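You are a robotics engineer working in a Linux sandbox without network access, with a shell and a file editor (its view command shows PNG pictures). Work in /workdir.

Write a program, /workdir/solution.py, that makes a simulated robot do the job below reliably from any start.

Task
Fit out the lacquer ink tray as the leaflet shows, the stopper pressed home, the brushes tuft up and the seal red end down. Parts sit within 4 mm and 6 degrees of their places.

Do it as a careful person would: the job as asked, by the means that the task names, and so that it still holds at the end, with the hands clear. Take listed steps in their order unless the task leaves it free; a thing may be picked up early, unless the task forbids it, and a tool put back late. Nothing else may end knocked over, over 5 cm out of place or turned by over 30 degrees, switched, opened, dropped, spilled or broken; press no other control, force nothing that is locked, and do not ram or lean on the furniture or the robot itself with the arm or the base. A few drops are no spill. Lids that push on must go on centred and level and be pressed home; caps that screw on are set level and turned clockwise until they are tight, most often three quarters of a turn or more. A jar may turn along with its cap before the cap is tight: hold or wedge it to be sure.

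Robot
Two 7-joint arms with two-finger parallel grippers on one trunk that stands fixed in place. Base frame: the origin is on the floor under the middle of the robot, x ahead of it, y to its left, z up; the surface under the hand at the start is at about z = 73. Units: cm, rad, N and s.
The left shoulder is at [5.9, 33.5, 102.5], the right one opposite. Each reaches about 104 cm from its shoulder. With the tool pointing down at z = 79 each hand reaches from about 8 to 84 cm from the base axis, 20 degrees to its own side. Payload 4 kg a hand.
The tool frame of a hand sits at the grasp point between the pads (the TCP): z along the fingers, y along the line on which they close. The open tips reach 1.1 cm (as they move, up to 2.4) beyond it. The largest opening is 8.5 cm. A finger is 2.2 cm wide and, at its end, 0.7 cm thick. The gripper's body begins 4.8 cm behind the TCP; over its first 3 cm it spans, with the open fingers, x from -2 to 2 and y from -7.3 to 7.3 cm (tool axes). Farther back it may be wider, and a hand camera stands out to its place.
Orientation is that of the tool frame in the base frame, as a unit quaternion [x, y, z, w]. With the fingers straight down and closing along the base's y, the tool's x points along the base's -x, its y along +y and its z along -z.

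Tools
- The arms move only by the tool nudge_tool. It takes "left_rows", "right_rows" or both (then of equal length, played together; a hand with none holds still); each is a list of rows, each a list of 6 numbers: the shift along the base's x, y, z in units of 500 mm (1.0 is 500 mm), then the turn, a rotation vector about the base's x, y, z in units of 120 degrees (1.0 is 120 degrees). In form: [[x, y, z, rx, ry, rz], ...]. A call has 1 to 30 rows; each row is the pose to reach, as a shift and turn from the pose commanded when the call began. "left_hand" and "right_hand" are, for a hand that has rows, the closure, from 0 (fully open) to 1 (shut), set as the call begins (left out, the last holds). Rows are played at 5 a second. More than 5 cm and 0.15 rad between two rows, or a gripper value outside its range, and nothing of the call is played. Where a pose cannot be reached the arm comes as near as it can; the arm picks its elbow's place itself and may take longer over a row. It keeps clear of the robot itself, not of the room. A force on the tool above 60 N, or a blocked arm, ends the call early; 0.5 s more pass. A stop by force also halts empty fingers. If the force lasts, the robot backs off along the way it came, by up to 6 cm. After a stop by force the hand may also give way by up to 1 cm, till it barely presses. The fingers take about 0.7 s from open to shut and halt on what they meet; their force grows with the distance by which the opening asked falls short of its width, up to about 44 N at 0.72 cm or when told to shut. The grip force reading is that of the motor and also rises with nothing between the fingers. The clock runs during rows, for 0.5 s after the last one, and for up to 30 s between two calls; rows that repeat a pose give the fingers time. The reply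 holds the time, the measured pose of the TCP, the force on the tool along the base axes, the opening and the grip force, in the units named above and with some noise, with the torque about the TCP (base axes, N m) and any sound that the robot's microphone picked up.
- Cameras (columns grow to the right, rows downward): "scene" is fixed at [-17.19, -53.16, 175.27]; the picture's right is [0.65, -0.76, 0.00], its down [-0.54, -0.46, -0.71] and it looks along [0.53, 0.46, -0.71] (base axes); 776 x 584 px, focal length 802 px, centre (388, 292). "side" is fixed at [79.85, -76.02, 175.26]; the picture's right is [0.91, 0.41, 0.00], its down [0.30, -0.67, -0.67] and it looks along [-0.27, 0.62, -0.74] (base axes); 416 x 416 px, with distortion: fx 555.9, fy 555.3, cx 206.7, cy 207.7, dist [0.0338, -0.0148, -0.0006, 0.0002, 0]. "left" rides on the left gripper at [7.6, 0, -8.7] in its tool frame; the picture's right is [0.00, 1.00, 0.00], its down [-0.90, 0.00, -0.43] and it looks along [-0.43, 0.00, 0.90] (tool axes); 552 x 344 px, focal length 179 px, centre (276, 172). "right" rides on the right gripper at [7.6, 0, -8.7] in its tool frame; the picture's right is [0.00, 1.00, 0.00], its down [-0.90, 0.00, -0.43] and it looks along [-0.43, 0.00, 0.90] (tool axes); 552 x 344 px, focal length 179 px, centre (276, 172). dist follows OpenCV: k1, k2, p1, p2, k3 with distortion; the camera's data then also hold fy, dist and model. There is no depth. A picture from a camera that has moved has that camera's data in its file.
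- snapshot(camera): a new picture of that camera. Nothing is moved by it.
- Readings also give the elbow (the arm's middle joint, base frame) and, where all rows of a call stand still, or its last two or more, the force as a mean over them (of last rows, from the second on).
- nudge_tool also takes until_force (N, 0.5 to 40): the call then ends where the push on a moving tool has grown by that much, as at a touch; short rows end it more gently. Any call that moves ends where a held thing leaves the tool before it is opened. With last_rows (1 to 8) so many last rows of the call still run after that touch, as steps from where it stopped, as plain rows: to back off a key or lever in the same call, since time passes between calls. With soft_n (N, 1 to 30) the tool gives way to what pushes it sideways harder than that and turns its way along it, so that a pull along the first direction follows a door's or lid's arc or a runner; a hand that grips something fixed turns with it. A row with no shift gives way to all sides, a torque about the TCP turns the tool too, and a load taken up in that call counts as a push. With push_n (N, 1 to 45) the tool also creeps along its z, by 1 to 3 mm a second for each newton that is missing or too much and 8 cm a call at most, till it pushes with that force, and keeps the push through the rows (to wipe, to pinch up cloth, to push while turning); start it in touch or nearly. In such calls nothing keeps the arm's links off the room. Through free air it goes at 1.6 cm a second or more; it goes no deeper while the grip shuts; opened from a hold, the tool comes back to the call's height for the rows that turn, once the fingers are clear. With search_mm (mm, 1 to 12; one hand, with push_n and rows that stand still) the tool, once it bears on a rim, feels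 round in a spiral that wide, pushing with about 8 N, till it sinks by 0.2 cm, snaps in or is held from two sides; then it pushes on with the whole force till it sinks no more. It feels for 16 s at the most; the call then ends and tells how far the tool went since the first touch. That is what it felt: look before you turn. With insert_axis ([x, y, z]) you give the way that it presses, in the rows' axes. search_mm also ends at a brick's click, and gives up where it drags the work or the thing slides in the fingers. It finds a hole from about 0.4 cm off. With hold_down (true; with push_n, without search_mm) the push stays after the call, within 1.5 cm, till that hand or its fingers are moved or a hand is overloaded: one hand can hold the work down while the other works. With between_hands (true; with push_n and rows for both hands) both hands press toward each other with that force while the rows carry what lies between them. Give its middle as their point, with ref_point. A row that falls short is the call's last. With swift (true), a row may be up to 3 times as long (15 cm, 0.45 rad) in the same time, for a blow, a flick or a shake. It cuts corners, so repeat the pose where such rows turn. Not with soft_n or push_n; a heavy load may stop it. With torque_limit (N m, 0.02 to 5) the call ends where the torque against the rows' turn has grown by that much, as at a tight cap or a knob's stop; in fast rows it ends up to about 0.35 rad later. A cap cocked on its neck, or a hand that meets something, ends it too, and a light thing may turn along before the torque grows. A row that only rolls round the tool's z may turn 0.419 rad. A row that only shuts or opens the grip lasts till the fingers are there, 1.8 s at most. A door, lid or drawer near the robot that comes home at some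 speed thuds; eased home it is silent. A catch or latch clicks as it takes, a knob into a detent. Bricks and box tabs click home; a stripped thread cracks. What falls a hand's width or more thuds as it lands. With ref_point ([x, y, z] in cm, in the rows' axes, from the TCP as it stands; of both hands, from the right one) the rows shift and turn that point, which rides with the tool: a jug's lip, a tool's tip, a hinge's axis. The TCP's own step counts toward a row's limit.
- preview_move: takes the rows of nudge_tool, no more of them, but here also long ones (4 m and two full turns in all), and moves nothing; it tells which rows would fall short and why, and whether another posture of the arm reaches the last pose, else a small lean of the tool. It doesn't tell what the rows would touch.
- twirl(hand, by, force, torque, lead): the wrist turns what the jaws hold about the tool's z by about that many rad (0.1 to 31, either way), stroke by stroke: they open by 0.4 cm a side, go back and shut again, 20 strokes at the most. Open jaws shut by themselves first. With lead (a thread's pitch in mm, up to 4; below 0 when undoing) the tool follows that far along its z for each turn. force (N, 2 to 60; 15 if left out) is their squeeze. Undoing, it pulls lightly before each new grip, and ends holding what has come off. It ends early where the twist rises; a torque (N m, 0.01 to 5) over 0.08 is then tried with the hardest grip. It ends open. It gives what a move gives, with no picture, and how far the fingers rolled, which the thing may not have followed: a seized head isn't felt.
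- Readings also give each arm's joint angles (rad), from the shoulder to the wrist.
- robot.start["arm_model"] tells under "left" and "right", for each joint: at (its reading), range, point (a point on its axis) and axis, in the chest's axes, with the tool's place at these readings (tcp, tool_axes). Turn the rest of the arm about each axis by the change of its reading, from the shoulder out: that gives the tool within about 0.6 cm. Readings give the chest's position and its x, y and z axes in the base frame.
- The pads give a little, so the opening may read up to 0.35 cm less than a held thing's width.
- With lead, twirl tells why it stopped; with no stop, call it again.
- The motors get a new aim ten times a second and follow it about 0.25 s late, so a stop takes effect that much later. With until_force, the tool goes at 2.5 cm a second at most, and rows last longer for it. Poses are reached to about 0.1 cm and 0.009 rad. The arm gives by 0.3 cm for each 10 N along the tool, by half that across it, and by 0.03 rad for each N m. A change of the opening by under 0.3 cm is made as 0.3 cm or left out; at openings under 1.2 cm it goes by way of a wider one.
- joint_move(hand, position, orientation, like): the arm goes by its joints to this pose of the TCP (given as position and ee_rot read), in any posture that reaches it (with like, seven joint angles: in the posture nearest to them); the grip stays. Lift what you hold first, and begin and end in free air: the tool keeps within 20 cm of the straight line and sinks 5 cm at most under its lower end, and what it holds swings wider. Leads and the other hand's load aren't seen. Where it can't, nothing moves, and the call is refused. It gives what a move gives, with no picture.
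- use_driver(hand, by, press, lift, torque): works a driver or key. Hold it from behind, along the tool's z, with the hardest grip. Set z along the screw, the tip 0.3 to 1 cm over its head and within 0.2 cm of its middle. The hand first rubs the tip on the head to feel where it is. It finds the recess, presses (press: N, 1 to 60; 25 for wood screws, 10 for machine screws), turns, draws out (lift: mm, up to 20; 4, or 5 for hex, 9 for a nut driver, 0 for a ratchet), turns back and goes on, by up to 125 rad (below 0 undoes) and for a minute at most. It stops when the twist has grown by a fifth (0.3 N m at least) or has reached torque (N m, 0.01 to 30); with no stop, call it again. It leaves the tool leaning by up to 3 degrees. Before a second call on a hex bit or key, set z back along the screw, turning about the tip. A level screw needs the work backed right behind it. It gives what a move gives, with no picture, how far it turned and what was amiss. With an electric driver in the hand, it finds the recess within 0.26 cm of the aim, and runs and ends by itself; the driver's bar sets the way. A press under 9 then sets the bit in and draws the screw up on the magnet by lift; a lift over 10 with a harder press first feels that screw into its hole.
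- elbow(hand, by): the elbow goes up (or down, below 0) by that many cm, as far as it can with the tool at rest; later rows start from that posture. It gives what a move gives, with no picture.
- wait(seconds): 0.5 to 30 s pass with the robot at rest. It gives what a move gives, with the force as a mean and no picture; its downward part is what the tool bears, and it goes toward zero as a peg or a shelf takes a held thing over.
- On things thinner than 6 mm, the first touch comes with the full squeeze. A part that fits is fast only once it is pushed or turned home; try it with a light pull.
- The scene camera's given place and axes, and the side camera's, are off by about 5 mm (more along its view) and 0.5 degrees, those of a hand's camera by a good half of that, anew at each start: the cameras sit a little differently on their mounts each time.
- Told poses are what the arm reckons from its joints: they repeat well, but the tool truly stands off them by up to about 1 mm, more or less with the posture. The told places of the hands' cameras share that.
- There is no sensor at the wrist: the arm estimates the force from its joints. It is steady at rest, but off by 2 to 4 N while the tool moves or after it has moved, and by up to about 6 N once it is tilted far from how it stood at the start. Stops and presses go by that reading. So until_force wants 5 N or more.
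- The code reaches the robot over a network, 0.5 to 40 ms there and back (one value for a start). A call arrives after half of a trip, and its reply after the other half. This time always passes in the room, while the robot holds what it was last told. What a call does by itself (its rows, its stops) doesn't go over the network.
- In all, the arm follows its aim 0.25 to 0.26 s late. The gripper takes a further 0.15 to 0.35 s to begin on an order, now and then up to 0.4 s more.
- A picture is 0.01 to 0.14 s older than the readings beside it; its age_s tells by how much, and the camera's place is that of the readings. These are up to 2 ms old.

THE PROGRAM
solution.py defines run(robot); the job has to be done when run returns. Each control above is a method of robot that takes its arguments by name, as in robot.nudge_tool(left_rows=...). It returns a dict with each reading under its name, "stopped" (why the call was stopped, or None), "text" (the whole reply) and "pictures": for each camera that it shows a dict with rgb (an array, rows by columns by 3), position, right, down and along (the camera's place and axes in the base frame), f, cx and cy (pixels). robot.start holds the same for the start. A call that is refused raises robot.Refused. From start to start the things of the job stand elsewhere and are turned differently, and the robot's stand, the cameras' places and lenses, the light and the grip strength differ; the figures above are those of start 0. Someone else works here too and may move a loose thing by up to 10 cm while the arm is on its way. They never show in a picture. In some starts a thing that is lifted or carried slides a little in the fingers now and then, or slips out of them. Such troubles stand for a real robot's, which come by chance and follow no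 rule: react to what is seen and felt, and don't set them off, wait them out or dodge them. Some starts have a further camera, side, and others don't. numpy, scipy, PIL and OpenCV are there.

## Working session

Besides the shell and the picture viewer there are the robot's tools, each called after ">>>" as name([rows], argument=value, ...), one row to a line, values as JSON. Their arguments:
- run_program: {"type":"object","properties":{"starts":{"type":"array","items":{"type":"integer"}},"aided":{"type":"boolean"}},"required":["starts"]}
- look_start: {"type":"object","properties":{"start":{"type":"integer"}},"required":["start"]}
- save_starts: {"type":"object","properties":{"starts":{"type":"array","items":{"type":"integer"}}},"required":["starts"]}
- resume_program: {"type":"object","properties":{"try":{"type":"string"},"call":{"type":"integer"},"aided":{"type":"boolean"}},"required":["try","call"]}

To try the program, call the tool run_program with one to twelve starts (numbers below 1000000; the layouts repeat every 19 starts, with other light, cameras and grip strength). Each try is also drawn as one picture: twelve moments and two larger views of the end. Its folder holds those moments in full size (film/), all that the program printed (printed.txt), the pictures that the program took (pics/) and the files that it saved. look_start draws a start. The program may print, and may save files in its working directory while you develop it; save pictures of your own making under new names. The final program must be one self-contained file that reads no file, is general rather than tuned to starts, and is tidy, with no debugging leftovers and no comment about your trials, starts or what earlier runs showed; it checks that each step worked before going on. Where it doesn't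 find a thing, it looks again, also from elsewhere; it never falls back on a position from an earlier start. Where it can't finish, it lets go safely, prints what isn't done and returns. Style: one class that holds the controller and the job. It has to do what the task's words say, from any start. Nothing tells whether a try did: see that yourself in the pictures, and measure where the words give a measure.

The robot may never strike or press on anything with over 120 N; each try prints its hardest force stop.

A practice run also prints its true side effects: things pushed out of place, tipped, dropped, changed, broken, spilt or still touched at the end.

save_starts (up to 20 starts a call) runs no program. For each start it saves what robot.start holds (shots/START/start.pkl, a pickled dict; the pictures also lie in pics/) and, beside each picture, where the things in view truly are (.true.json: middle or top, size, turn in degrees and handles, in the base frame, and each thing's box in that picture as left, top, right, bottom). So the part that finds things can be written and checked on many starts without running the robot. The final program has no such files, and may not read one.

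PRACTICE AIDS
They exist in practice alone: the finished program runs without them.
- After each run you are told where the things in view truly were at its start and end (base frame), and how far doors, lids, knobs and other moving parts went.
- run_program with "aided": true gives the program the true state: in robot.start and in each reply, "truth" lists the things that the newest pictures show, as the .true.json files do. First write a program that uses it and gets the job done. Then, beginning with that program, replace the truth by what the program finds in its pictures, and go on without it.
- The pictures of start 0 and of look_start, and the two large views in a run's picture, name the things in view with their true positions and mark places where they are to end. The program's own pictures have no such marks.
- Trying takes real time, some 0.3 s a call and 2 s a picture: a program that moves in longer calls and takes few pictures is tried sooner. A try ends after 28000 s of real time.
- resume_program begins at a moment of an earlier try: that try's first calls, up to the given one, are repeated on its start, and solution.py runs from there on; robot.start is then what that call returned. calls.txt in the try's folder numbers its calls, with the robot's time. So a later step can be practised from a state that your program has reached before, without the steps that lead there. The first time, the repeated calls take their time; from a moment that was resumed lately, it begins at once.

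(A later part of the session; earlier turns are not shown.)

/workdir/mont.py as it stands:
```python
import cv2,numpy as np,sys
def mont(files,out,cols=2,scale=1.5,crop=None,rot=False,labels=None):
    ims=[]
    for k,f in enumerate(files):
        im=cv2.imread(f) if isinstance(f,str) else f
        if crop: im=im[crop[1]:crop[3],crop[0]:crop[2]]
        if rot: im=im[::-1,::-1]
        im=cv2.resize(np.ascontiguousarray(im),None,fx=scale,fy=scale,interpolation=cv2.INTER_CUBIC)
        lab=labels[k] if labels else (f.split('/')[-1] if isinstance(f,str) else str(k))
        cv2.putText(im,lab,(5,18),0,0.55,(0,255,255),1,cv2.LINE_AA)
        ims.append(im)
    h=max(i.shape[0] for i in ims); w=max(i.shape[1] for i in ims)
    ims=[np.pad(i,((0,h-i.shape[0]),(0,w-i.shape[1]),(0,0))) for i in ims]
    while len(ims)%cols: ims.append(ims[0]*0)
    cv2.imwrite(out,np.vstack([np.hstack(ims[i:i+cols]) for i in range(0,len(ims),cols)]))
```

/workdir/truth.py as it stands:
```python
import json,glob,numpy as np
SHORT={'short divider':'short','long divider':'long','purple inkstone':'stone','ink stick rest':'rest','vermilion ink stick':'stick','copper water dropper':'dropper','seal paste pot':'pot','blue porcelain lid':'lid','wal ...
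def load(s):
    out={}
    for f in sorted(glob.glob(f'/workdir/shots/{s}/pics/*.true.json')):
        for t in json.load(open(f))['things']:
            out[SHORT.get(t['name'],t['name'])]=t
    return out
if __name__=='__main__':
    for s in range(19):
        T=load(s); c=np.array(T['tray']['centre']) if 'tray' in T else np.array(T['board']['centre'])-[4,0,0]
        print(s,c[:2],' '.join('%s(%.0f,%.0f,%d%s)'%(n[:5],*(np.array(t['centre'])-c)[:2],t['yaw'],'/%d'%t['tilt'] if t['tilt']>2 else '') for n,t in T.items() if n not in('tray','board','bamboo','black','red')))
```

```bash
cd /workdir && sed -n 346,700p src/f_job.py
```

```text
        nudged = align(sights[:1], part, pose, springs([0.1] * 3 + [0.5] * 3))
        joint, alone = (quality(judge(sights[:1], part, each)) for each in (nudged, seen))
        if max(joint, alone) < SEEN:
            return False
        if alone > joint + 0.15 and apart(part, pose, seen) > 0.3:
            pose, self.since[name] = seen, sights[0].view.number
        self.put(name, pose)
        return True

    def search(self, name):
        """Looks for a thing that is not where it was: first round that place, then all over the board."""
        self.since[name], part = self.count, self.parts[name]
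        middle = carry(self.poses[name], part.middle)
        self.poses[name] = shift(*middle[:2], self.board[2, 3]) @ laid(part, part.attitudes[-1])
        first = self.peek(name, 22.0)
        pose, fit = self.find(name, [first, self.peek(name, 22.0, [first])], self.around(self.poses[name], 14, 14))
        if fit < FOUND:
            views = self.recent(name) + [view for hand in SIDE for view in self.overlook(hand)]
            pose, fit = self.find(name, views, self.around(self.board @ shift(y=4.0), 24, 40))
        self.put(name, pose)
        self.missing.discard(name)

    def resolve(self, name):
        """Chooses among a thing's pose and its twins. Returns whether the choice is clear."""
        part, sights = self.parts[name], self.nearest(name, 3)
        if not part.twins:
            return True
        rivals = self.poses[name] @ np.array([np.eye(4), *part.twins])
        scores = np.array([sum(10 * legibility(sight, part.mark, rival) for sight in sights) if part.mark
                           else merit(judge(sights, part.detail, rival)) for rival in rivals])
        best = rivals[scores.argmax()]
        self.put(name, best)
        return scores.max() - scores[[np.linalg.norm(difference(best, rival)[3:]) > 0.25 for rival in rivals]].max() > 3.0

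    def locate(self, name):
        """Looks at a thing from close by, from several sides if need be, until its pose is beyond doubt."""
        views = []
        for _ in range(6):
            if name in self.missing:
                self.search(name)
                views = []
            views.append(self.peek(name, earlier=views))
            if not self.track(name):
                self.missing.add(name)
            elif not self.parts[name].twins or self.resolve(name) or len(views) == 3:
                return
        raise RuntimeError("it is not to be found")

    # ---- planning

    def seat(self, name):
        return self.poses[self.parts[name].host] @ self.parts[name].seat

    def transfer(self, name, source, target, allowance=0.0, skew=np.eye(4)):
        """The best way to take a part at one pose and let go of it at another, or up to the allowance above.

        With a skew the fingers come turned, to reach further or to find room, and the part follows as they shut.
        """
        part, relief = self.parts[name], self.relief(without=name)
        frames = [squared(part, pose) @ part.symmetries for pose in (source, target)]
        sites, allowances = [site_of(relief, placed(pose, part.solids)) for pose in (source, target)], (0.0, allowance)
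        best = None
        for pinch, hand in itertools.product(part.pinches, SIDE):
            grasps, own = grasps_of(part, pinch)
            pads = shift(z=fingertip(pinch.width) - 0.7)
            skews = pads @ skew @ inverse(pads), np.eye(4)
            ends = [self.discomfort(hand, poses @ grasps[:, grasps.shape[1] // 2, None] @ each)
                    for poses, each in zip(frames, skews)]
            turns, places = np.nonzero(np.isfinite(own + sum(table.min(1) for table in ends)[:, None]))
            grasps, own, ends = grasps[turns, places], own[turns, places], [table[turns] for table in ends]
            for table, poses, each, site, drop in zip(ends, frames, skews, sites, allowances):
                tips = carry(np.float32(grasps @ each), gripper_points(pinch.width)[0]).reshape(-1, 3)
                room = headroom(site.shut, carry(np.float32(poses), tips).reshape(len(poses), len(own), 16, 3))
                table[room.T < 0.12 - drop] = np.inf

            def examine(end, rows, columns):
                tools = frames[end][columns] @ grasps[rows] @ skews[end]
                cost, gaps, _ = fit_at(sites[end], tools, pinch.width, allowances[end])
                beyond = np.isinf(postures(hand, tools)[1] + postures(hand, shift(z=HOVER) @ tools)[1])
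                return np.where(beyond, np.inf, cost), gaps, tools

            found = cheapest(own, ends, lambda *index: examine(*index)[0], best.cost if best else np.inf)
            if found:
                cost, row, columns = found
                _, (gap,), (tool,) = examine(0, [row], columns[:1])
                best = SimpleNamespace(cost=cost, hand=hand, tool=tool, gap=gap, width=pinch.width, grasp=grasps[row],
                                       target=target, allowance=allowance, skew=skew)
        return best

    def resting_places(self, name):
        """Poses on the bare board, well clear of all else, in which a part can be set down."""
        part, relief = self.parts[name], self.relief(without=name)
        room = CELL * cv2.distanceTransform(np.uint8(abs(relief - self.board[2, 3]) < 0.05), cv2.DIST_L2, 5)
        spot = RELIEF_ORIGIN + CELL * np.array(np.unravel_index(room.argmax(), room.shape))
        attitudes = {tuple(np.round((attitude @ twin)[2, :3], 1) + 0.0): attitude @ twin
                     for twin in (*part.twins, np.eye(4)) for attitude in part.attitudes}
        poses = [shift(*spot, self.board[2, 3]) @ turn("z", yaw) @ laid(part, attitude)
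                 for attitude in attitudes.values() if abs(attitude[2, :3]) @ part.size < 6 * part.size.min()
                 for yaw in range(0, 360, 45)]
        return [pose for pose in poses if headroom(relief, carry(pose, part.edges.points)) > -0.05]

    def plan(self, name):
        """The next transfer of a part: into its seat, or to a place from which it can be taken in a better way."""
        source, seat, allowance = self.poses[name], self.seat(name), min(self.parts[name].depth - 0.5, 0.9)
        rolls = [turn("x", roll) for roll in (0, -8, 8, -16, 16)]
        direct = next(filter(None, (self.transfer(name, source, seat, allowance, roll) for roll in rolls)), None)
        if direct and direct.cost < 5.5:
            return direct
        stages = []
        for place in self.resting_places(name):
            onward = self.transfer(name, place, seat, allowance)
            if onward or angle(place[2, :3], source[2, :3]) < 35:
                stages.append((onward.cost if onward else np.inf, place))
        stages.sort(key=lambda stage: stage[0])
        for skew in [turn("z", twist) for twist in (0, -20, 20, -35, 35)] + rolls[1:]:
            for cost, place in stages:
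                if direct and direct.cost < cost + 1.5:
                    break
                first = self.transfer(name, source, place, 0.0, skew)
                if first and not (direct and direct.cost < first.cost + 1.5):
                    return first
            if direct:
                return direct
        raise RuntimeError("the fingers cannot take it where it lies")

    def placing(self, targets, allowance):
        """The best of these poses for the part as it is held, with the opening and the height for letting go."""
        part, relief, options = self.parts[self.held], self.relief(), []
        for target in targets:
            tools = target @ part.symmetries @ inverse(self.hold)
            cost, gaps, drops = fit_at(site_of(relief, placed(target, part.solids)), tools, self.width, allowance)
            cost += self.discomfort(self.hand, tools)
            best = cost.argmin()
            options.append(SimpleNamespace(cost=cost[best], target=target, symmetry=part.symmetries[best],
                                           gap=gaps[best], drop=drops[best]))
        if not options or min(option.cost for option in options) == np.inf:
            raise RuntimeError("it cannot be set down as it is held")
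        return min(options, key=lambda option: option.cost)

    # ---- handling

    def approach(self, name):
        """Brings the open hand over a part, and plans anew until a look from there bears the plan out."""
        plan = self.plan(name)
        for _ in range(3):
            self.use(plan.hand)
            self.travel(shift(z=HOVER) @ plan.tool, plan.gap)
            self.look()
            if self.track(name):
                plan = self.transfer(name, self.poses[name], plan.target, plan.allowance, plan.skew) or self.plan(name)
                if plan.hand == self.hand:
                    return plan
            else:
                self.missing.add(name)
                self.locate(name)
                plan = self.plan(name)
        raise RuntimeError("it does not stay in its place")

    def take(self, name, plan):
        """Grips a part as planned and lifts it a little."""
        if (abs(difference(self.tool(), shift(z=HOVER) @ plan.tool)) > np.repeat([0.7, 0.1], 3)).any():
            self.travel(shift(z=HOVER) @ plan.tool, plan.gap)
        if abs(self.gap() - plan.gap) > 0.3:
            self.grip(plan.gap)
        self.trim(shift(z=HOVER) @ plan.tool, 0.12)
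        if not self.glide(plan.tool, until_force=8.0):
            self.trim(plan.tool, 0.1)
        if self.tool()[2, 3] > plan.tool[2, 3] + 0.25:
            raise RuntimeError("the fingers met something on their way down")
        off = difference(np.eye(4), inverse(self.tool()) @ plan.tool)
        self.grip(0.0)
        self.since[name] = self.count
        if not plan.width - 0.35 < self.gap() < (plan.width + 0.35 if plan.skew[0, 0] == 1 else plan.gap - 0.2):
            self.grip(plan.gap)
            raise RuntimeError("the fingers did not close on it")
        self.held, self.width = name, round(self.gap(), 1)
        self.hold = self.grasp = rigid(off * (1, 0, 1, 0, 1, 0)) @ inverse(plan.grasp)
        self.glide(shift(z=1.5) @ self.tool(), 0.8)

    def sight_load(self, view):
        """Corrects the pose of the held part in the hand, by much only where it has clearly slid."""
        part, pose, sights = self.parts[self.held], view.tool @ self.grasp, self.sights(self.held, [view])
        pads = inverse(self.grasp) @ shift(z=fingertip(self.width) - 0.8)
        slid = polish(sights, part, pose, np.array([0.3, 0.02, 0.3, 0.004, 0.1, 0.004]), pivot=pads)
        rivals = [align(sights, part, each, springs([spread, 0.05, spread, 0.4, 2.0, 0.4], view.tool[:3, :3]), (3, 2, 2),
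                        about=pads[:3, 3]) for each, spread in ((pose, 0.06), (slid, 0.2))]
        firm, loose = (judge(sights, part, rival) for rival in rivals)
        has_slid = quality(loose) > quality(firm) + 0.1 and merit(loose) > merit(firm) + 0.1 * (firm[1] + firm[3])
        self.poses[self.held] = rivals[int(has_slid)]
        self.hold = inverse(view.tool) @ self.poses[self.held]
        if has_slid:
            self.grasp = self.hold

    def sight_seat(self, name, view):
        """A part's seat as this view shows it. The noted pose of its host is corrected as well."""
        part = self.parts[name]
        host, pose, sights = self.parts[part.host], self.poses[part.host], self.sights(part.host, [view])
        moved = polish(sights, host, pose, leeway(host, 0.4) * (1, 1, 0.03, 0.03, 0.03, 1), rounds=6)
        rivals = [align(sights, host, each, springs([0.3, 0.3, 0.05, 0.25, 0.25, 2.0]), (3, 2, 2), about=part.seat[:3, 3])
                  for each in (pose, flat(moved, pose[2, 3]))]
        fits = [quality(judge(sights, host, rival)) for rival in rivals]
        if max(fits) < HOST_SEEN:
            self.missing.add(part.host)
            raise RuntimeError(f"the {part.host} is not in its place")
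        seen = rivals[int(fits[1] > fits[0] + 0.03)]
        self.put(part.host, flat(seen, pose[2, 3]))
        return seen @ part.seat

    def insert(self, name, allowance):
        """Sets the held part into its seat: aims by sight, then lowers it by touch until it is in its guides."""
        part, placing = self.parts[name], self.placing([self.seat(name)], allowance)
        seat, across = self.seat(name), np.eye(4)

        def aim(height):
            return shift(z=height) @ across @ seat @ placing.symmetry @ inverse(self.hold)

        self.travel(aim(part.depth + 2.0))
        for x, y in PROBES:
            for height in (0.6, 0.3) if (x, y) == PROBES[0] else (0.3,):
                view = self.look()
                self.sight_load(view)
                seat = self.sight_seat(name, view)
                across = shift(*(turn("z", np.degrees(np.arctan2(*view.tool[1::-1, 0]))) @ shift(x, y))[:3, 3])
                self.trim(aim(part.depth + height), height / 10)
            _, gap, drop = fit_at(site_of(self.relief(), placed(seat, part.solids)), aim(0.0)[None], self.width, 9.0)[:, 0]
            drop = min(drop, allowance)
            self.glide(aim(drop or -0.3), 0.5, until_force=6.0)
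            if self.tool()[2, 3] - aim(0.0)[2, 3] < max(part.depth - 0.4, 0.22):
                return gap
            self.glide(shift(z=0.5) @ self.tool())
        raise RuntimeError("it does not go in")

    def set_down(self, places):
        """Sets the held part down on the board, at the best of these places."""
        placing = self.placing(places, 0.4)
        tool = placing.target @ placing.symmetry
        self.travel(shift(z=2.0) @ tool @ inverse(self.hold))
        self.sight_load(self.look())
        self.trim(shift(z=0.8) @ tool @ inverse(self.hold), 0.15)
        self.glide(shift(z=placing.drop or -0.4) @ tool @ inverse(self.hold), 0.5, until_force=6.0)
        self.release(placing.gap)

    def release(self, gap):
        self.since[self.held], self.held = self.count, None
        self.grip(gap)
        self.glide(shift(z=HOVER + 0.5) @ self.tool())

    def let_go(self):
        """Frees the hand after a step went wrong."""
        if self.held:
            self.glide(shift(z=2.0) @ self.tool())
            try:
                self.set_down(self.resting_places(self.held))
            except RuntimeError:
                if self.held:
                    self.glide(shift(z=-20.0) @ self.tool(), until_force=6.0)
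                    self.release(self.width + 1.0)
        else:
            self.glide(shift(z=HOVER) @ self.tool())

    def press(self, name, force):
        """Presses on top of a part with the shut fingers. Returns how high it then stands above its seat."""
        part = self.parts[name]
        top = carry(self.poses[name], np.r_[0.0, 0.0, part.size[2]])
        tools = np.array([upright(*top, yaw) @ shift(z=-fingertip(0.0)) for yaw in range(0, 360, 15)])
        cost = fit_at(site_of(self.relief(without=name), []), tools, 0.0, 0.0)[0] + self.discomfort(self.hand, tools)
        tool = tools[cost.argmin()]
        self.travel(shift(z=1.5) @ tool, 0.0)
        self.trim(shift(z=0.8) @ tool, 0.08)
        self.glide(shift(z=-1.2) @ tool, 0.5, until_force=7.0)
        self.play([self.tool()] * 8, push_n=force)
        self.glide(shift(z=2.0) @ self.tool())
        self.glide(shift(z=-1.2) @ tool, 0.5, until_force=7.0)
        height = self.tool()[2, 3] - fingertip(0.0) - self.seat(name)[2, 3] - part.size[2]
        self.glide(shift(z=HOVER) @ self.tool())
        return height

    def misfit(self, name, seat):
        """How far a part is from a seat, where 1 is as far as it may be."""
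        part = self.parts[name]
        pose = squared(part, self.poses[name])
        off = np.linalg.norm(carry(pose, part.middle * (1, 1, 0)) - carry(seat, part.middle * (1, 1, 0)))
        if len(part.symmetries) > 4:
            return max(off / 0.4, angle(pose[:3, 2], seat[:3, 2]) / 6)
        turns = [np.linalg.norm(difference(seat, pose @ symmetry)[3:]) for symmetry in part.symmetries]
        return max(off / 0.4, np.degrees(min(turns)) / 6)

    def seated(self, name, view):
        """Whether this view shows a part in its seat."""
        part, seat = self.parts[name], self.sight_seat(name, view)
        sights, floors = self.sights(name, [view]), (np.full(RELIEF_SHAPE, seat[2, 3], np.float32), self.floors(name)[1])
        rivals = [align(sights, part, seat, springs([0.2, 0.2, 0.04, 0.5, 0.5, 5.0]), (3, 2, 2)),
                  align(sights, part, polish(sights, part, seat, leeway(part, 0.4), floors), springs([0.2] * 3 + [3] * 3), (2, 2))]
        fits = [quality(judge(sights, part, rival)) for rival in rivals]
        self.poses[name] = rivals[int(fits[1] > fits[0] + 0.06)]
        return max(fits) > HOST_SEEN and self.misfit(name, seat) < 0.8

    # ---- the leaflet's steps

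    def attempt(self, name):
        """One go at a part. Returns whether it is then in its seat."""
        part = self.parts[name]
        if part.host in self.missing:
            self.locate(part.host)
        self.locate(name)
        if self.misfit(name, self.seat(name)) > 0.8:
            plan = self.approach(name)
            self.take(name, plan)
            if np.linalg.norm((plan.target - self.seat(name))[:3, 3]) > 1.5:
                self.set_down([plan.target])
                return False
            self.release(self.insert(name, plan.allowance))
            if name not in PRESSES and not self.seated(name, self.look()):
                return False
        if name in PRESSES:
            self.poses[name] = shift(z=max(self.poses[name][2, 3] - self.seat(name)[2, 3], 0)) @ self.seat(name)
            return self.press(name, PRESSES[name]) < 0.2 and self.seated(name, self.peek(name))
        return True

    def fit(self, name):
        """Brings a part into its seat, trying again where that goes wrong."""
        trouble = "it does not stay in its seat"
        for _ in range(6):
            try:
                if self.attempt(name):
                    self.done.append(name)
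                    return
            except RuntimeError as error:
                trouble = error
                self.let_go()
        raise RuntimeError(f"{name}: {trouble}")

    def run(self):
        try:
            self.survey()
            for name in STEPS:
                self.fit(name)
        except RuntimeError as error:
            print(f"Stopped ({error}).")
        self.park()
        undone = [name for name in STEPS if name not in self.done]
        print("Not done: " + ", ".join(undone) if undone else "The ink tray is fitted out.")


def run(robot):
    InkTrayJob(robot).run()
```

```bash
cd /workdir && cat hooks.py build.sh ed.py replay.py t_find.py t_survey.py
```

```text
# ======================================================================= development only
import pickle, sys, time, traceback
np.set_printoptions(precision=2, suppress=True, linewidth=250)
_NAME = {'purple inkstone': 'inkstone', 'ink stick rest': 'rest', 'vermilion ink stick': 'ink stick', 'copper water dropper': 'dropper',
         'seal paste pot': 'pot', 'blue porcelain lid': 'lid', 'walnut brush stand': 'stand', 'bamboo writing brush': 'bamboo brush',
         'black writing brush': 'black brush', 'red writing brush': 'red brush', 'green stone seal': 'seal', 'brass stopper': 'stopper',
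         'lacquer ink tray': 'tray'}
_Q = []
_quality = quality
def quality(totals):
    _Q.append(_quality(totals)); return _Q[-1]
class TimeUp(Exception): pass
class DevJob(InkTrayJob):
    def __init__(s, robot):
        s.logf = open('log.txt', 'w'); s.states = []; s.truth = {}; s.events = []; s.name = ''
        class Tap:
            def __getattr__(_, k): return getattr(robot, k)
            def snapshot(_, camera): s.snap = robot.snapshot(camera=camera); return s.snap
        super().__init__(Tap())
    def p(s, *a): print('%5.0f' % s.reading['t'], *a, file=s.logf, flush=True)
    def ev(s, *a): s.p('!!', *a); s.events.append('%.0f ' % s.reading['t'] + ' '.join(map(str, a)))
    def q(s): r = np.array(_Q); _Q.clear(); return r
    def err(s, n):
        t = s.truth.get(n)
        if t is None or n not in s.poses: return ''
        part, pose = s.parts[n], s.poses[n]; per = 360 / len(part.symmetries)
        dy = (np.degrees(np.arctan2(pose[1, 0], pose[0, 0])) - t['yaw'] + per / 2) % per - per / 2 if per > 20 else 0
        return 'err %s yaw %.1f tilt %.1f/%d' % (carry(pose, part.middle) - t['centre'], dy, np.degrees(np.arccos(np.clip(pose[2, 2], -1, 1))), t['tilt'])
    def command(s, control, **k):
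        if s.reading['t'] > LIMIT: raise TimeUp
        try: super().command(control, **k)
        finally:
            r, h = s.reading, s.hand; sound = [x for x in r if 'sound' in x or 'heard' in x]
            if r['stopped'] or sound or 'until_force' in k or 'push_n' in k or control != 'nudge_tool':
                s.p('    ', control[:5], h[0], {a: b for a, b in k.items() if a in ('until_force', 'push_n')}, np.array(r[h + '_position']), 'F', r[h + '_force'], 'T', r[h + '_ft_torque'], 'gap', r[h + '_finger_gap'], r[h + '_finger_force'],
                    (r['stopped'] or '').split('): ')[-1][:45], [r[x] for x in sound])
            extra = [l for l in r['text'].split('\n') if l and l.split(':')[0] not in r and not l.startswith('stopped')]
            if extra: s.p('     text', ' | '.join(extra)[:200])
    def look(s):
        v = super().look()
        for t in s.snap.get('truth') or []: s.truth[_NAME.get(t['name'], t['name'])] = t
        s.states.append(dict(tag=sys._getframe(1).f_code.co_name, name=s.name, hand=s.hand, tool=v.tool, gap=v.gap, number=v.number, t=s.reading['t'],
                             poses=dict(s.poses), since=dict(s.since), done=list(s.done), cameras=dict(s.cameras), board=s.board, colours=dict(s.board_colours),
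                             held=s.held, hold=s.hold, grasp=s.grasp, width=s.width, truth=dict(s.truth), joints=s.reading[s.hand + '_joint angles'],
                             lens={k: x for k, x in s.snap['pictures'][s.hand].items() if k != 'rgb'}))
        s.p('  look', v.number, s.states[-1]['tag'], s.hand[0]); _Q.clear()
        return v
    def travel(s, goal, gap=None):
        super().travel(goal, gap); d = difference(s.tool(), goal); a, c = postures(s.hand, goal)
        s.p('    travel', s.hand[0], goal[:3, 3], goal[:3, 2], 'miss', d[:3], np.round(d[3:] * 1000), 'q', np.array(s.reading[s.hand + '_joint angles']), a[4:], 'c %.1f' % c)
    def swing_to(s, goal, gap): s.ev('swing', s.name); s.p('    from', s.tool()[:3, 3], s.tool()[:3, 2], s.reading[s.hand + '_joint angles'], 'to', goal[:3, 3], goal[:3, 2]); super().swing_to(goal, gap)
    def trim(s, goal, slack=0.03):
        s.trims = [difference(s.tool(), goal)]; super().trim(goal, slack)
        s.p('    trim', slack, *[' '.join('%d' % x for x in np.round(d * [100, 100, 100, 1000, 1000, 1000])) + ' |' for d in s.trims])
    def correct_camera(s, views):
        c = s.cameras[s.hand]; super().correct_camera(views); s.p('cal', s.hand, difference(np.eye(4), inverse(c) @ s.cameras[s.hand]) * [1, 1, 1, 57, 57, 57], s.err('tray'))
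    def find(s, n, views, area):
        pose, fit = super().find(n, views, area); old = s.poses.get(n); s.poses[n] = pose; s.p('find', n, len(views), 'q %.2f' % fit, s.err(n)); _Q.clear()
        if old is None: del s.poses[n]
        else: s.poses[n] = old
        return pose, fit
    def track(s, n):
        r = super().track(n); s.p('  track', n, r, s.q(), s.err(n)); return r
    def search(s, n): s.ev('search', n); super().search(n)
    def resolve(s, n):
        r = super().resolve(n); s.p('  resolve', n, r, s.err(n)); t = s.truth.get(n); part = s.parts[n]
        if t and t['tilt'] < 45 and CHEAT:
            c = [s.poses[n] @ w for w in (np.eye(4), *part.twins)]
            k = int(np.argmin([min(np.linalg.norm(difference(p @ y, turn('z', t['yaw']))[3:]) for y in part.symmetries) for p in c]))
            if k: s.ev('twin wrong', n, bool(r)); s.poses[n] = c[k]
        return r
    def take(s, n, plan):
        s.p('take', n, plan.hand, 'cost %.1f' % plan.cost, 'lean %.0f' % angle(plan.tool[:3, 2], np.array([0, 0, -1.])), 'gap', plan.gap, 'skew' * int(plan.skew[1, 1] < 1), 'grasp', plan.grasp[:3, 3], plan.grasp[:3, 2], s.err(n))
        super().take(n, plan); s.p('  held', s.gap(), s.reading[s.hand + '_finger_force'], s.reading[s.hand + '_force'])
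    def sight_load(s, view):
        g = s.grasp; super().sight_load(view); pads = shift(z=fingertip(s.width) - .8); d = difference(pads, s.hold @ inverse(g) @ pads)
        s.p('  load', s.q(), d[:3], np.degrees(d[3:]), s.err(s.held))
        if s.grasp is not g: s.ev('slid', s.held, d[:3], np.round(np.degrees(d[4]), 1))
    def sight_seat(s, n, view):
        old = s.seat(n)
        try: seat = super().sight_seat(n, view)
        finally: q = s.q()
        d = difference(old, seat); s.p('  seat', q, d[:3], np.degrees(d[3:]), s.err(s.parts[n].host)); return seat
    def glide(s, goal, pace=1.5, **k):
        r = super().glide(goal, pace, **k)
        if sys._getframe(1).f_code.co_name == 'trim': s.trims.append(difference(s.tool(), goal))
        if s.held and 'until_force' in k and sys._getframe(1).f_code.co_name == 'insert':
            h = (s.poses[s.held] - s.seat(s.held))[:3, 3]; s.p('  sunk to', h); s.probes += 1
        return r
    def insert(s, n, allowance):
        s.probes = 0
        try: return super().insert(n, allowance)
        finally:
            if s.probes > 1: s.ev('probes', n, s.probes)
    def press(s, n, force):
        r = super().press(n, force); s.p('  pressed', n, '%.2f' % r); return r
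    def seated(s, n, view):
        r = super().seated(n, view); s.p('  seated', n, r, s.q(), 'misfit %.2f' % s.misfit(n, s.seat(n)), s.err(n))
        if not r: s.ev('unseated', n)
        return r
    def attempt(s, n):
        s.p('=== attempt', n); s.tries += 1
        if s.tries > TRIES: raise StopIteration
        try: return super().attempt(n)
        except RuntimeError as e: s.ev('FAIL', n, str(e)[:60]); raise
    def fit(s, n):
        s.name = n; s.tries = 0
        try: super().fit(n)
        except (RuntimeError, StopIteration): s.ev('GAVE UP', n)
def run(robot):
    job = DevJob(robot)
    try: job.run()
    except TimeUp: job.ev('TIME UP')
    except Exception: job.ev(traceback.format_exc()[-500:])
    finally:
        pickle.dump(job.states, open('states.pkl', 'wb')); open('events.txt', 'w').write('\n'.join(job.events) + '\n'); print(len(job.events), 'events, t', job.reading['t'])
#!/bin/bash
# ./build.sh final | ./build.sh CHEAT LIMIT TRIES
cd /workdir; cat src/*.py > solution.py
if [ "$1" != final ]; then cat hooks.py >> solution.py; echo "CHEAT, LIMIT, TRIES = $1, $2, $3" >> solution.py; fi
python -c "import ast;ast.parse(open('solution.py').read())" && wc -l solution.py
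"""Edits on the sources: put(name, text) replaces a function or method, sub(old, new) replaces text."""
import glob,re
def _files(): return sorted(glob.glob('/workdir/src/*.py'))
def sub(old,new,files=None):
    hits=[f for f in files or _files() if old in open(f).read()]
    assert len(hits)==1 and open(hits[0]).read().count(old)==1,(old,hits)
    s=open(hits[0]).read(); open(hits[0],'w').write(s.replace(old,new))
def put(name,text,method=False):
    ind='    ' if method else ''
    pat=re.compile(r'^(?:%s@.*\n)?%sdef %s\(.*\n(?:(?:%s    .*)?\n)*'%(ind,ind,name,ind),re.M)
    hits=[(f,m) for f in _files() if ('f_job' in f)==method for m in pat.finditer(open(f).read())]
    assert len(hits)==1,(name,len(hits))
    f,m=hits[0]; s=open(f).read(); old=m.group(0); tail=old[len(old.rstrip('\n')):]
    open(f,'w').write(s[:m.start()]+(text.strip('\n')+tail if text.strip() else '')+s[m.end():])
def meth(name,text): put(name,text,True)
from dev import *
class Run:
    def __init__(s,name):
        s.name=name; s.dir='/workdir/runs/'+name; s.S=pickle.load(open(s.dir+'/states.pkl','rb'))
        s.files=[f for f in sorted(glob.glob(s.dir+'/pics/*.png'),key=lambda f:int(os.path.basename(f).split('_')[0])) if not os.path.basename(f).startswith('000')]
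        assert len(s.files)==len(s.S),(len(s.files),len(s.S)); s.cache={}
        s.survey=[st['number'] for k,st in enumerate(s.S[:-1]) if k<24 and (st['tag']=='overlook' and not st['name'] or st['tag']=='correct_camera' and s.S[k+1]['tag']!='correct_camera')]
    def rgb(s,k): return cv2.imread(s.files[k])[...,::-1]
    def view(s,k,cameras=None):
        st=s.S[k]
        if k not in s.cache:
            rgb=s.rgb(k); v=view_of(dict(st['lens'],rgb=rgb)); v.rgb=rgb; v.hand,v.gap,v.tool,v.number=st['hand'],st['gap'],st['tool'],k; s.cache[k]=v
            if len(s.cache)>40: del s.cache[next(x for x in s.cache if x not in s.survey)]
        v=s.cache[k]; v.pose=v.tool@(cameras or s.S[-1]['cameras'])[v.hand]; return v
    def job(s,k,cls=None):
        """The job as it stood just after look k."""
        st=s.S[k]; j=(cls or InkTrayJob).__new__(cls or InkTrayJob); j.parts=KIT; j.cameras=dict(st['cameras']); j.board_colours=dict(st['colours'])
        j.poses,j.since,j.done,j.missing=dict(st['poses']),dict(st['since']),list(st['done']),set(); j.count=k+1
        j.hand,j.held,j.hold,j.grasp,j.width=st['hand'],st['held'],st['hold'],st['grasp'],st['width']
        j.reading={}
        for h in SIDE:
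            last=[x for x in s.S[:k+1] if x['hand']==h][-1]
            j.reading.update({h+'_position':last['tool'][:3,3],h+'_ee_rot':Rotation.from_matrix(last['tool'][:3,:3]).as_quat(),h+'_finger_gap':last['gap'],h+'_joint angles':last['joints']})
        j.lay_board(st['board']); j.survey_views=[s.view(x) for x in s.survey if x<=k]
        j.views=[s.view(x) for x in [x for x in range(k+1) if not s.S[x]['held']][-10:]]
        for a,b in st.get('more',{}).items(): setattr(j,a,b)
        return j
    def index(s,name=None,tag=None): return [k for k,st in enumerate(s.S) if name in (None,st['name']) and tag in (None,st['tag'])]
KIT=kit()
def err(pose,n,t):
    if t is None: return ''
    part=KIT[n]; per=360/len(part.symmetries)
    dy=(np.degrees(np.arctan2(pose[1,0],pose[0,0]))-t['yaw']+per/2)%per-per/2 if per>20 else 0
    return '%s y%.1f t%.1f/%d'%(carry(pose,part.middle)-t['centre'],dy,np.degrees(np.arccos(np.clip(pose[2,2],-1,1))),t['tilt'])
def sheet(ims,out='/workdir/v/a.png',cols=4,labels=None): mont(ims,out,cols=cols,scale=1,labels=labels)
def runs(pat): return [Run(os.path.basename(d)) for d in sorted(glob.glob('/workdir/runs/'+pat))]
def crop(v,c,r,size=200,items=(),gain=.75):
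    p,d=project(v,np.array([c],float)); p=p[0]; h=max(r*179/d[0],10); f=size/2/h
    M=np.array([[f,0,size/2-p[0]*f],[0,f,size/2-p[1]*f]])
    im=cv2.warpAffine(np.ascontiguousarray(v.rgb[...,::-1]),M,(size,size),flags=cv2.INTER_CUBIC); im=(255*(im/255.)**gain).astype(np.uint8)
    for (model,pose),col in zip(items,[(0,255,0),(255,0,255),(255,255,0),(0,0,255)]*9):
        q=project(v,carry(pose,model.edges.points[outline(model,pose,v.pose[:3,3])]))[0]@M[:,:2].T+M[:,2]
        for x in q[(abs(q)<5000).all(1)]: cv2.circle(im,(int(round(x[0])),int(round(x[1]))),1,col,-1)
    return im
def fixed_twin(pose,n,t):
    c=[pose@w for w in (np.eye(4),*KIT[n].twins)]
    return min(c,key=lambda p:np.linalg.norm(difference(p,turn('z',t['yaw']))[3:]))
def rectify(v,pose,xs,ys,z,s=24):
    g=np.stack(np.meshgrid(np.arange(*xs,1/s),np.arange(ys[1],ys[0],-1/s),[z]),-1)[:,:,0]
    return sample(np.ascontiguousarray(v.rgb[...,::-1]),project(v,g,pose)[0],cv2.INTER_CUBIC)
def truepose(n,t,az=90):
    p=turn('z',t['yaw']+az)@turn('x',t['tilt'] if t['tilt']>2 else 0)@turn('z',-az)
    return shift(*(np.array(t['centre'])-carry(p,KIT[n].middle)))@p
def surveyed(r,upto):
    k=r.survey[-1]; j=r.job(k); P=r.S[k+1]['poses']; T=r.S[k+1]['truth']; j.poses={'tray':P['tray']}; j.cameras=r.S[k+1]['cameras']; j.lay_board(P['tray'])
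    for n in list(KIT)[1:list(KIT).index(upto)]: j.poses[n]=P[n]; j.since[n]=0
    return j,T
from replay import *
from multiprocessing import Pool
def prep(run):
    V=[w for w in load_views(run) if w.tag in('survey','cal')]; J=InkTrayJob.__new__(InkTrayJob); T={}
    J.parts=KIT; J.poses={}; J.since={}; J.missing=set(); J.done=[]; J.held=None; J.board_colours={h:np.array(BOARD_COLOUR) for h in SIDE}
    for w in V: T.update(w.truth)
    pose=shift(*T['tray']['centre'][:2],73.9)@turn('z',-90); J.poses['tray']=pose; J.since['tray']=0; J.lay_board(pose); out=[]
    for h in SIDE:
        W=[w for w in V if w.hand==h]; s=J.sights('tray',W)
        J.board_colours[h]=np.median(np.vstack([w.colours[::2,::2][x.expected==1] for w,x in zip(W[:4],s)]),0)
        for w in W: w.features=None
        p,m=calibrate(J.sights('tray',[W[i] for i in (3,4,5,6,7)]),J.parts['tray'],pose)
        for w in W: w.pose=w.pose@m
    U=[w for w in V if w.tag=='survey']+[w for w in V if w.tag=='cal'][::5]
    return J,U,T
def one(run):
    J,U,T=prep(run); out=[]
    for n in list(KIT)[1:]:
        J.poses[n],q=J.find(n,U,J.around(J.board@shift(2.5,4.),22,38)); J.since[n]=0; t=T.get(n)
        d=np.linalg.norm(carry(J.poses[n],KIT[n].middle)-t['centre']) if t else -1; tilt=angle(J.poses[n][:3,2],np.array([0,0,1.]))
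        if not 0<=d<.35 or abs(90-abs(90-tilt)-(90-abs(90-t['tilt'])))>8 or q<.45: out.append('%s %.2f d%.1f t%d/%d'%(n[:5],q,d,tilt,t['tilt']))
    return run[-2:]+' '+'; '.join(out)
if __name__=='__main__':
  with Pool(2) as p:
    for x in p.imap(one,['005_start%d'%k for k in range(10)]): print(x,flush=True)
from replay import *
from multiprocessing import Pool
def one(name):
    r=Run(name); out=[]; k=r.survey[-1]; j=r.job(k); j.poses={'tray':r.S[k+1]['poses']['tray']}; j.cameras=r.S[k+1]['cameras']; j.lay_board(j.poses['tray']); t0=time.time()
    for n in list(KIT)[1:]:
        j.poses[n],q=j.find(n,j.survey_views,j.around(j.board@shift(2.5,4.),22,38)); j.since[n]=0; t=r.S[k+1]['truth'].get(n)
        d=np.linalg.norm(carry(j.poses[n],KIT[n].middle)-t['centre']) if t else -1; tilt=angle(j.poses[n][:3,2],np.array([0,0,1.]))
        out.append('%s %.2f'%(n[:5],q)+(' !!%.1f t%d'%(d,tilt) if not 0<=d<.35 or abs(90-abs(90-tilt)-(90-abs(90-t['tilt'])))>8 else ''))
    return name[-2:]+' '+' '.join(out)+' %.0fs'%(time.time()-t0)
with Pool(2) as p:
    for x in p.imap(one,[os.path.basename(d) for d in sorted(glob.glob('runs/'+sys.argv[1]))]): print(x,flush=True)
```

```bash
cd /workdir && cat dev.py | head -60; cat py; ls; ls runs
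```

```text
import pickle,time,sys,glob,os
os.environ.setdefault('OMP_NUM_THREADS','1'); os.environ.setdefault('OPENBLAS_NUM_THREADS','1')
from truth import SHORT,load as load_truth
from mont import mont
for f in sorted(glob.glob('/workdir/src/*.py')): exec(compile(open(f).read(),f,'exec'))
cv2.setNumThreads(1)
np.set_printoptions(precision=2,suppress=True,linewidth=200)
NAME={'short':'short divider','long':'long divider','stone':'inkstone','stick':'ink stick','bamboo':'bamboo brush','black':'black brush','red':'red brush','ink tray':'tray'}
def nm(n): n=SHORT.get(n,n); return NAME.get(n,n)
def toolpose(r,h):
    T=shift(*r[h+'_position']); T[:3,:3]=Rotation.from_quat(r[h+'_ee_rot']).as_matrix(); return T
def mkview(v,k=0):
    w=view_of(v['pic']); w.rgb=v['pic']['rgb']; w.hand=v['cam']; w.tag=v['tag']; w.number=k
    w.tool=toolpose(v['read'],w.hand); w.gap=v['read'][w.hand+'_finger_gap']; w.truth={nm(t['name']):t for t in v['truth'] or []}; w.read=v['read']
    return w
def load_raw(run): return pickle.load(open(f'/workdir/runs/{run}/views.pkl','rb'))
def load_views(run): return [mkview(v,k) for k,v in enumerate(load_raw(run)['views'])]
def tpose(t): return shift(t['centre'][0],t['centre'][1],t['foot_top_z'][0])@turn('z',t['yaw'])
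def overlay(w,items,box=None,s=4,gain=0.7,pad=12):
    P=[]
    for model,pose in items:
        sh=outline(model,pose,w.pose[:3,3]); P.append(project(w,carry(pose,model.edges.points[sh]))[0])
    P=np.vstack(P)
    if box is None:
        lo=np.clip(P.min(0)-pad,0,[540,330]).astype(int); hi=np.clip(P.max(0)+pad,lo+8,[552,344]).astype(int); box=(*lo,*hi)
    im=w.rgb[box[1]:box[3],box[0]:box[2],::-1]
    if s>20: s=s/max(im.shape[:2])
    im=cv2.resize((255*(im/255.)**gain).astype(np.uint8),None,fx=s,fy=s,interpolation=cv2.INTER_CUBIC)
    for p in (P-box[:2]+0.5)*s-0.5:
        if abs(p).max()<5000: cv2.circle(im,(int(round(p[0])),int(round(p[1]))),1,(0,255,0),-1)
    return im
#!/bin/bash
cd /workdir; PYTHONPATH=/workdir:$PYTHONPATH exec python "$@"
build.sh
colours.pkl
dev.py
ed.py
exp_base.py
hooks.py
lg.sh
mock.py
mont.py
mounts.pkl
o1.txt
o2.txt
old
pics
py
replay.py
runs
shots
solution.py
src
start0
t_b.py
t_c.py
t_cal.py
t_ev.py
t_find.py
t_plan.py
t_survey.py
t_track.py
t_tray.py
truth.py
util.py
v
002_start1
003_start1
004_start1
005_start0
005_start1
005_start2
005_start3
005_start4
005_start5
005_start6
005_start7
005_start8
005_start9
006_start1
007_start18
008_start1
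008_start11
008_start14
008_start25
008_start30
008_start6
011_start19
011_start20
011_start21
011_start23
011_start26
011_start31
012_start1
```

```bash
cd /workdir && cat mock.py; cat /tmp/m/t.py
```

```text
"""Kinematic mock of the robot with pictures rendered from the program's own models."""
from dev import *
import traceback
CAM=np.eye(4); CAM[:3,:3]=Rotation.from_matrix(np.array([[0,1,0],[-.903,0,-.4295],[-.4295,0,.903]]).T).as_matrix(); CAM[:3,3]=7.6,0,-8.7
class Refused(Exception): pass
import builtins; seen={}
def print(*a):
    k=tuple(str(x) for x in a[:3]) if 'MOCK' in a[0] else None; seen[k]=seen.get(k,0)+1
    if k is None or seen[k]<3: builtins.print(*a,flush=True)

def world(s,rng):
    T={nm(k):v for k,v in load_truth(s).items()}; K=kit(); P={}
    c=np.array(T['board']['centre'])-[4,0,0]; B=shift(c[0],c[1],73.9)@turn('z',-90); P['tray']=B
    G=relief_of(placed(B,ground_solids()+fixture_solids()))
    for k,n in enumerate(['bamboo brush','black brush','red brush']): P[n]=B@shift(17+6*k,14,0.4)
    for n,part in K.items():
        if n in P: continue
        if n not in T:
            print('  no truth for',n); T[n]=dict(centre=(B@shift(*dict(stopper=(-24,17),lid=(27,-8),pot=(21,-6),seal=(28,7),dropper=(-29,6)).get(n,(-20,0))))[:3,3],yaw=0,tilt=94*(n=='stopper'))
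        t=T[n]; best=None
        for az in range(0,360,30) if 2<t['tilt']<60 else [90]:
            p=turn('z',t['yaw']+az)@turn('x',t['tilt'] if t['tilt']>2 else 0)@turn('z',-az)
            p=shift(*(np.array(t['centre'])-carry(p,part.middle)))@p
            h=headroom(G,carry(p,np.vstack([part.edges.points,part.faces.points])))
            if best is None or abs(h)<abs(best[0]): best=h,p
        P[n]=shift(z=-best[0])@best[1]
    return B,P,K
V=os.environ.get('V')
class Mock:
    Refused=Refused
    def __init__(s,start,slip=None,move=None):
        s.rng=np.random.default_rng(start); s.B,s.P,s.K=world(start%19,s.rng); s.t=0; s.calls=0; s.pics=0; s.slip=slip; s.move=move
        s.fixed=placed(s.B,ground_solids()+fixture_solids()); s.G=relief_of(s.fixed)
        s.T={'left':upright(51,17.5,100.6),'right':upright(47.6,-26,100.4)}; s.g={h:8.52 for h in SIDE}; s.held={}; s.worst=0
        s.mount={h:rigid(s.rng.normal(0,1,6)*[.15,.15,.15,.003,.003,.003]) for h in SIDE}
        s.start=s.read(); s.start['pictures']={h:s.pic(h) for h in SIDE}
    def read(s,stopped=None):
        r=dict(t=round(s.t,1),stopped=stopped,text='')
        for h in SIDE:
            r[h+'_position']=s.T[h][:3,3].round(2).tolist(); r[h+'_ee_rot']=Rotation.from_matrix(s.T[h][:3,:3]).as_quat().round(3).tolist()
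            r[h+'_finger_gap']=round(s.g[h],2); r[h+'_joint angles']=postures(h,s.T[h])[0].tolist(); r[h+'_force']=[0,0,0]; r[h+'_finger_force']=0; r[h+'_ft_torque']=[0,0,0]
        return r
    def pic(s,h):
        C=s.T[h]@CAM; W=C@s.mount[h]; v=SimpleNamespace(pose=W,focal=179.,centre=np.array([275.5,171.5]))
        solids=s.fixed+placed(s.T[h],gripper_solids(s.g[h])[:9])+[x for n,p in s.P.items() for x in placed(p,s.K[n].solids)]
        depth=np.full((344,552),999.); im=np.full((344,552,3),0.4); size=np.array([552,344])
        for so in solids:
            px,d=project(v,so.corners); lo=np.clip(np.floor(px.min(0)),0,size).astype(int); hi=np.clip(np.ceil(px.max(0))+1,0,size).astype(int)
            if d.max()<.1 or (hi<=lo).any(): continue
            w=np.s_[lo[1]:hi[1],lo[0]:hi[0]]; r,c=np.mgrid[w]
            rays=np.stack([c-v.centre[0],r-v.centre[1],np.full(r.shape,179.)],-1).reshape(-1,3)@W[:3,:3].T/179
            reach,face=strike(so,W[:3,3],rays); near=reach.reshape(r.shape)<depth[w]
            L,a,b=np.array(COLOURS[so.material][:3])-COLOURS['board'][:3]+np.array(BOARD_COLOUR)
            g=L-(a-b)/3; shade=0.35*(so.normals@unit(np.array([-.3,.45,.8]))-.8)
            col=np.exp(np.array([g+a,g,g-b])+shade[:,None])-0.04
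            depth[w][near]=reach[near.ravel()]; im[w][near]=col[face[near.ravel()]]
        im=cv2.GaussianBlur(im,(0,0),.6)+s.rng.normal(0,.008,im.shape); s.pics+=1
        return dict(rgb=np.uint8(np.clip(im,0,1)*255),position=C[:3,3],right=C[:3,0],down=C[:3,1],along=C[:3,2],f=179.,cx=276.,cy=172.)
    def snapshot(s,camera):
        return dict(pictures={camera:s.pic(camera)},text='',stopped=None)
    def rel(s,without): return relief_of([x for n,p in s.P.items() if n not in without for x in placed(p,s.K[n].solids)],s.G)
    def seat(s,n): return s.P[s.K[n].host]@s.K[n].seat
    def room(s,n,p,R):
        part=s.K[n]; seat=s.seat(n); d=(p-seat)[:3,3]
        if np.hypot(*d[:2])<0.12 and p[2,2]>0.998: return d[2]
        if 'brush' in n and abs((inverse(s.B)@p)[1,3]-14)<.5: return p[2,3]-74.3
        return headroom(R,carry(p,np.vstack([part.edges.points,part.faces.points])))
    def fingers(s,h,c):
        gap=8.52*(1-c)
        if h in s.held:
            if gap>s.g[h]+.1:
                n,_=s.held.pop(h); d=s.room(n,s.P[n],s.rel([n])); s.P[n]=shift(z=-d)@s.P[n]
                if d>.9: print('   MOCK fell',n,round(d,2))
                if np.linalg.norm((s.P[n]-s.seat(n))[:3,3])<.3: s.P[n]=shift(*(s.seat(n)-s.P[n])[:3,3])@s.P[n]
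                else: s.P[n]=levelled(s.K[n],s.P[n])
                s.g[h]=gap
            return
        if gap<s.g[h]:
            tip=fingertip(1.5)
            for n,p in s.P.items():
                q=carry(inverse(s.T[h])@p,np.vstack([s.K[n].edges.points,s.K[n].faces.points]))
                q=q[(abs(q[:,0])<1.1)&(q[:,2]<fingertip(max(gap,min(s.g[h],s.K[n].size.min())))) &(q[:,2]>-2)&(abs(q[:,1])<s.g[h]/2)]
                if len(q)>3 and n!='tray' and np.ptp(q[:,1])>gap:
                    s.g[h]=float(np.ptp(q[:,1])); s.held[h]=n,shift(y=-(q[:,1].min()+q[:,1].max())/2)@inverse(s.T[h])@p; s.lift=s.T[h][2,3]; return
        s.g[h]=gap
    def nudge_tool(s,until_force=None,push_n=None,**k):
        h='left' if 'left_rows' in k else 'right'; rows=np.array(k[h+'_rows'])*ROW_UNITS; s.calls+=1
        assert all(type(x) is float for r in k[h+'_rows'] for x in r) and 0<len(rows)<=30
        poses=stepped(s.T[h],rows); prev=s.T[h]
        for p in poses:
            d=difference(prev,p); prev=p
            if np.linalg.norm(d[:3])>5 or np.linalg.norm(d[3:])>.15: raise Refused('step %s'%d)
        if h+'_hand' in k: s.fingers(h,k[h+'_hand'])
        if until_force and h in s.held and V=='2': m=s.held[h][0]; print('      off',(s.P[m]-s.seat(m))[:3,3],s.P[m][:2,2]*57)
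        s.t+=.5; n=s.held.get(h,[None])[0]; R=s.rel([n]); pts=np.vstack(gripper_points(round(s.g[h],1))[1:])
        if np.isinf(postures(h,poses)[1]).any(): print('   MOCK unreachable row',h,poses[np.isinf(postures(h,poses)[1])][0][:3,3])
        for p in poses:
            s.t+=.2; room=headroom(R,carry(p,pts))
            if n: room=min(room,s.room(n,p@s.held[h][1],R)+(0 if until_force else .3))
            if room<-0.02:
                if until_force: p=shift(z=min(-room,s.T[h][2,3]-p[2,3]))@p
                elif room<-.15: print('   MOCK collision',h,n,p[:3,3],round(room,2))
            s.T[h]=p
            if n: s.P[n]=p@s.held[h][1]
            if room<-0.02 and until_force: return s.read('force')
            if n and n==s.slip and p[2,3]>s.lift+2.5:
                s.slip=None; del s.held[h]; s.g[h]=0; q=shift(*carry(s.P[n],s.K[n].middle)[:2]+[-4,2])@turn('z',s.rng.uniform(0,360))@laid(s.K[n],s.K[n].attitudes[min(1,len(s.K[n].attitudes)-1)])
                s.P[n]=shift(z=-headroom(R,carry(q,s.K[n].edges.points)))@q; return s.read('the held thing left the tool')
            if s.move and np.linalg.norm((p-s.P[s.move])[:3,3])<9: s.P[s.move]=shift(-3,3)@s.P[s.move]; s.move=None
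        return s.read()
    def joint_move(s,hand,position,orientation,like):
        T=shift(*position); T[:3,:3]=Rotation.from_quat(orientation).as_matrix(); s.T[hand]=T; s.t+=6
        if hand in s.held: s.P[s.held[hand][0]]=T@s.held[hand][1]
        return s.read()
class MJ(InkTrayJob):
    def resolve(s,n):
        if n=='dropper': super().resolve(n); return True
        part=s.parts[n]; c=[s.poses[n]@t for t in (np.eye(4),*part.twins)]
        s.poses[n]=min(c,key=lambda p:min(np.linalg.norm(difference(p@y,s.robot.P[n])[3:]) for y in part.symmetries)); return True
    def transfer(s,n,*a):
        t0=time.time(); p=super().transfer(n,*a); s.tp=getattr(s,'tp',0)+time.time()-t0; return p
    def swing_to(s,goal,gap):
        start=s.t0; print('   swing',s.hand,start[:3,3],start[:3,2],'->',goal[:3,3],goal[:3,2],postures(s.hand,start)[0][4:],postures(s.hand,goal)[0][4:])
        if V:
          for poses,r,_ in sweeps(start,goal,np.array([45,20*SIDE[s.hand],0])):
            poses[:,2,3]=s.safe_heights(widened(s.relief(),1.2),poses,max(s.gap(),gap or 0)); a,c=postures(s.hand,poses[np.r_[0:400:14,-1]])
            print('      ',r,'zmax %.0f'%poses[:,2,3].max(),''.join('x' if np.isinf(x) else str(min(int(x),9)) for x in c),abs(np.diff(a,axis=0)).max(0))
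        super().swing_to(goal,gap)
    def travel(s,*a): s.t0=s.tool(); super().travel(*a)
    def take(s,n,p):
        e=difference(s.poses[n],s.robot.P[n])
        s.line=getattr(s,'line','')+' %s%s%.1f/%.0f'%(n[:5],p.hand[0].upper(),p.cost,angle(p.tool[:3,2],np.array([0,0,-1.])))
        if V: print('  take %-13s %-5s cost %.1f lean %2.0f gap %.1f err %s t %.0f plan %.1fs'%(n,p.hand,p.cost,angle(p.tool[:3,2],np.array([0,0,-1.])),p.gap,e[:3],s.robot.t,s.tp)); s.tp=0
        super().take(n,p)
    def attempt(s,n):
        try: r=super().attempt(n)
        except RuntimeError as e:
            print('  FAIL',n,e); s.fails=getattr(s,'fails',0)+1
            if s.fails>2: raise KeyboardInterrupt
            raise
        if not r: print('  not seated',n)
        return r
if __name__=='__main__':
    for a in sys.argv[1:]:
        a=a.split(':'); t0=time.time(); r=Mock(int(a[0]),*[nm(x) or None for x in a[1:]]); print('== start',a); J=MJ(r); seen.clear()
        try: J.run()
        except KeyboardInterrupt: pass
        print(J.line); print('  t',round(r.t),'calls',r.calls,'pics',r.pics,'real',round(time.time()-t0))
import sys; sys.path.insert(0,'/workdir')
from mock import Mock
import solution
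solution.run(Mock(int(sys.argv[1])))
```

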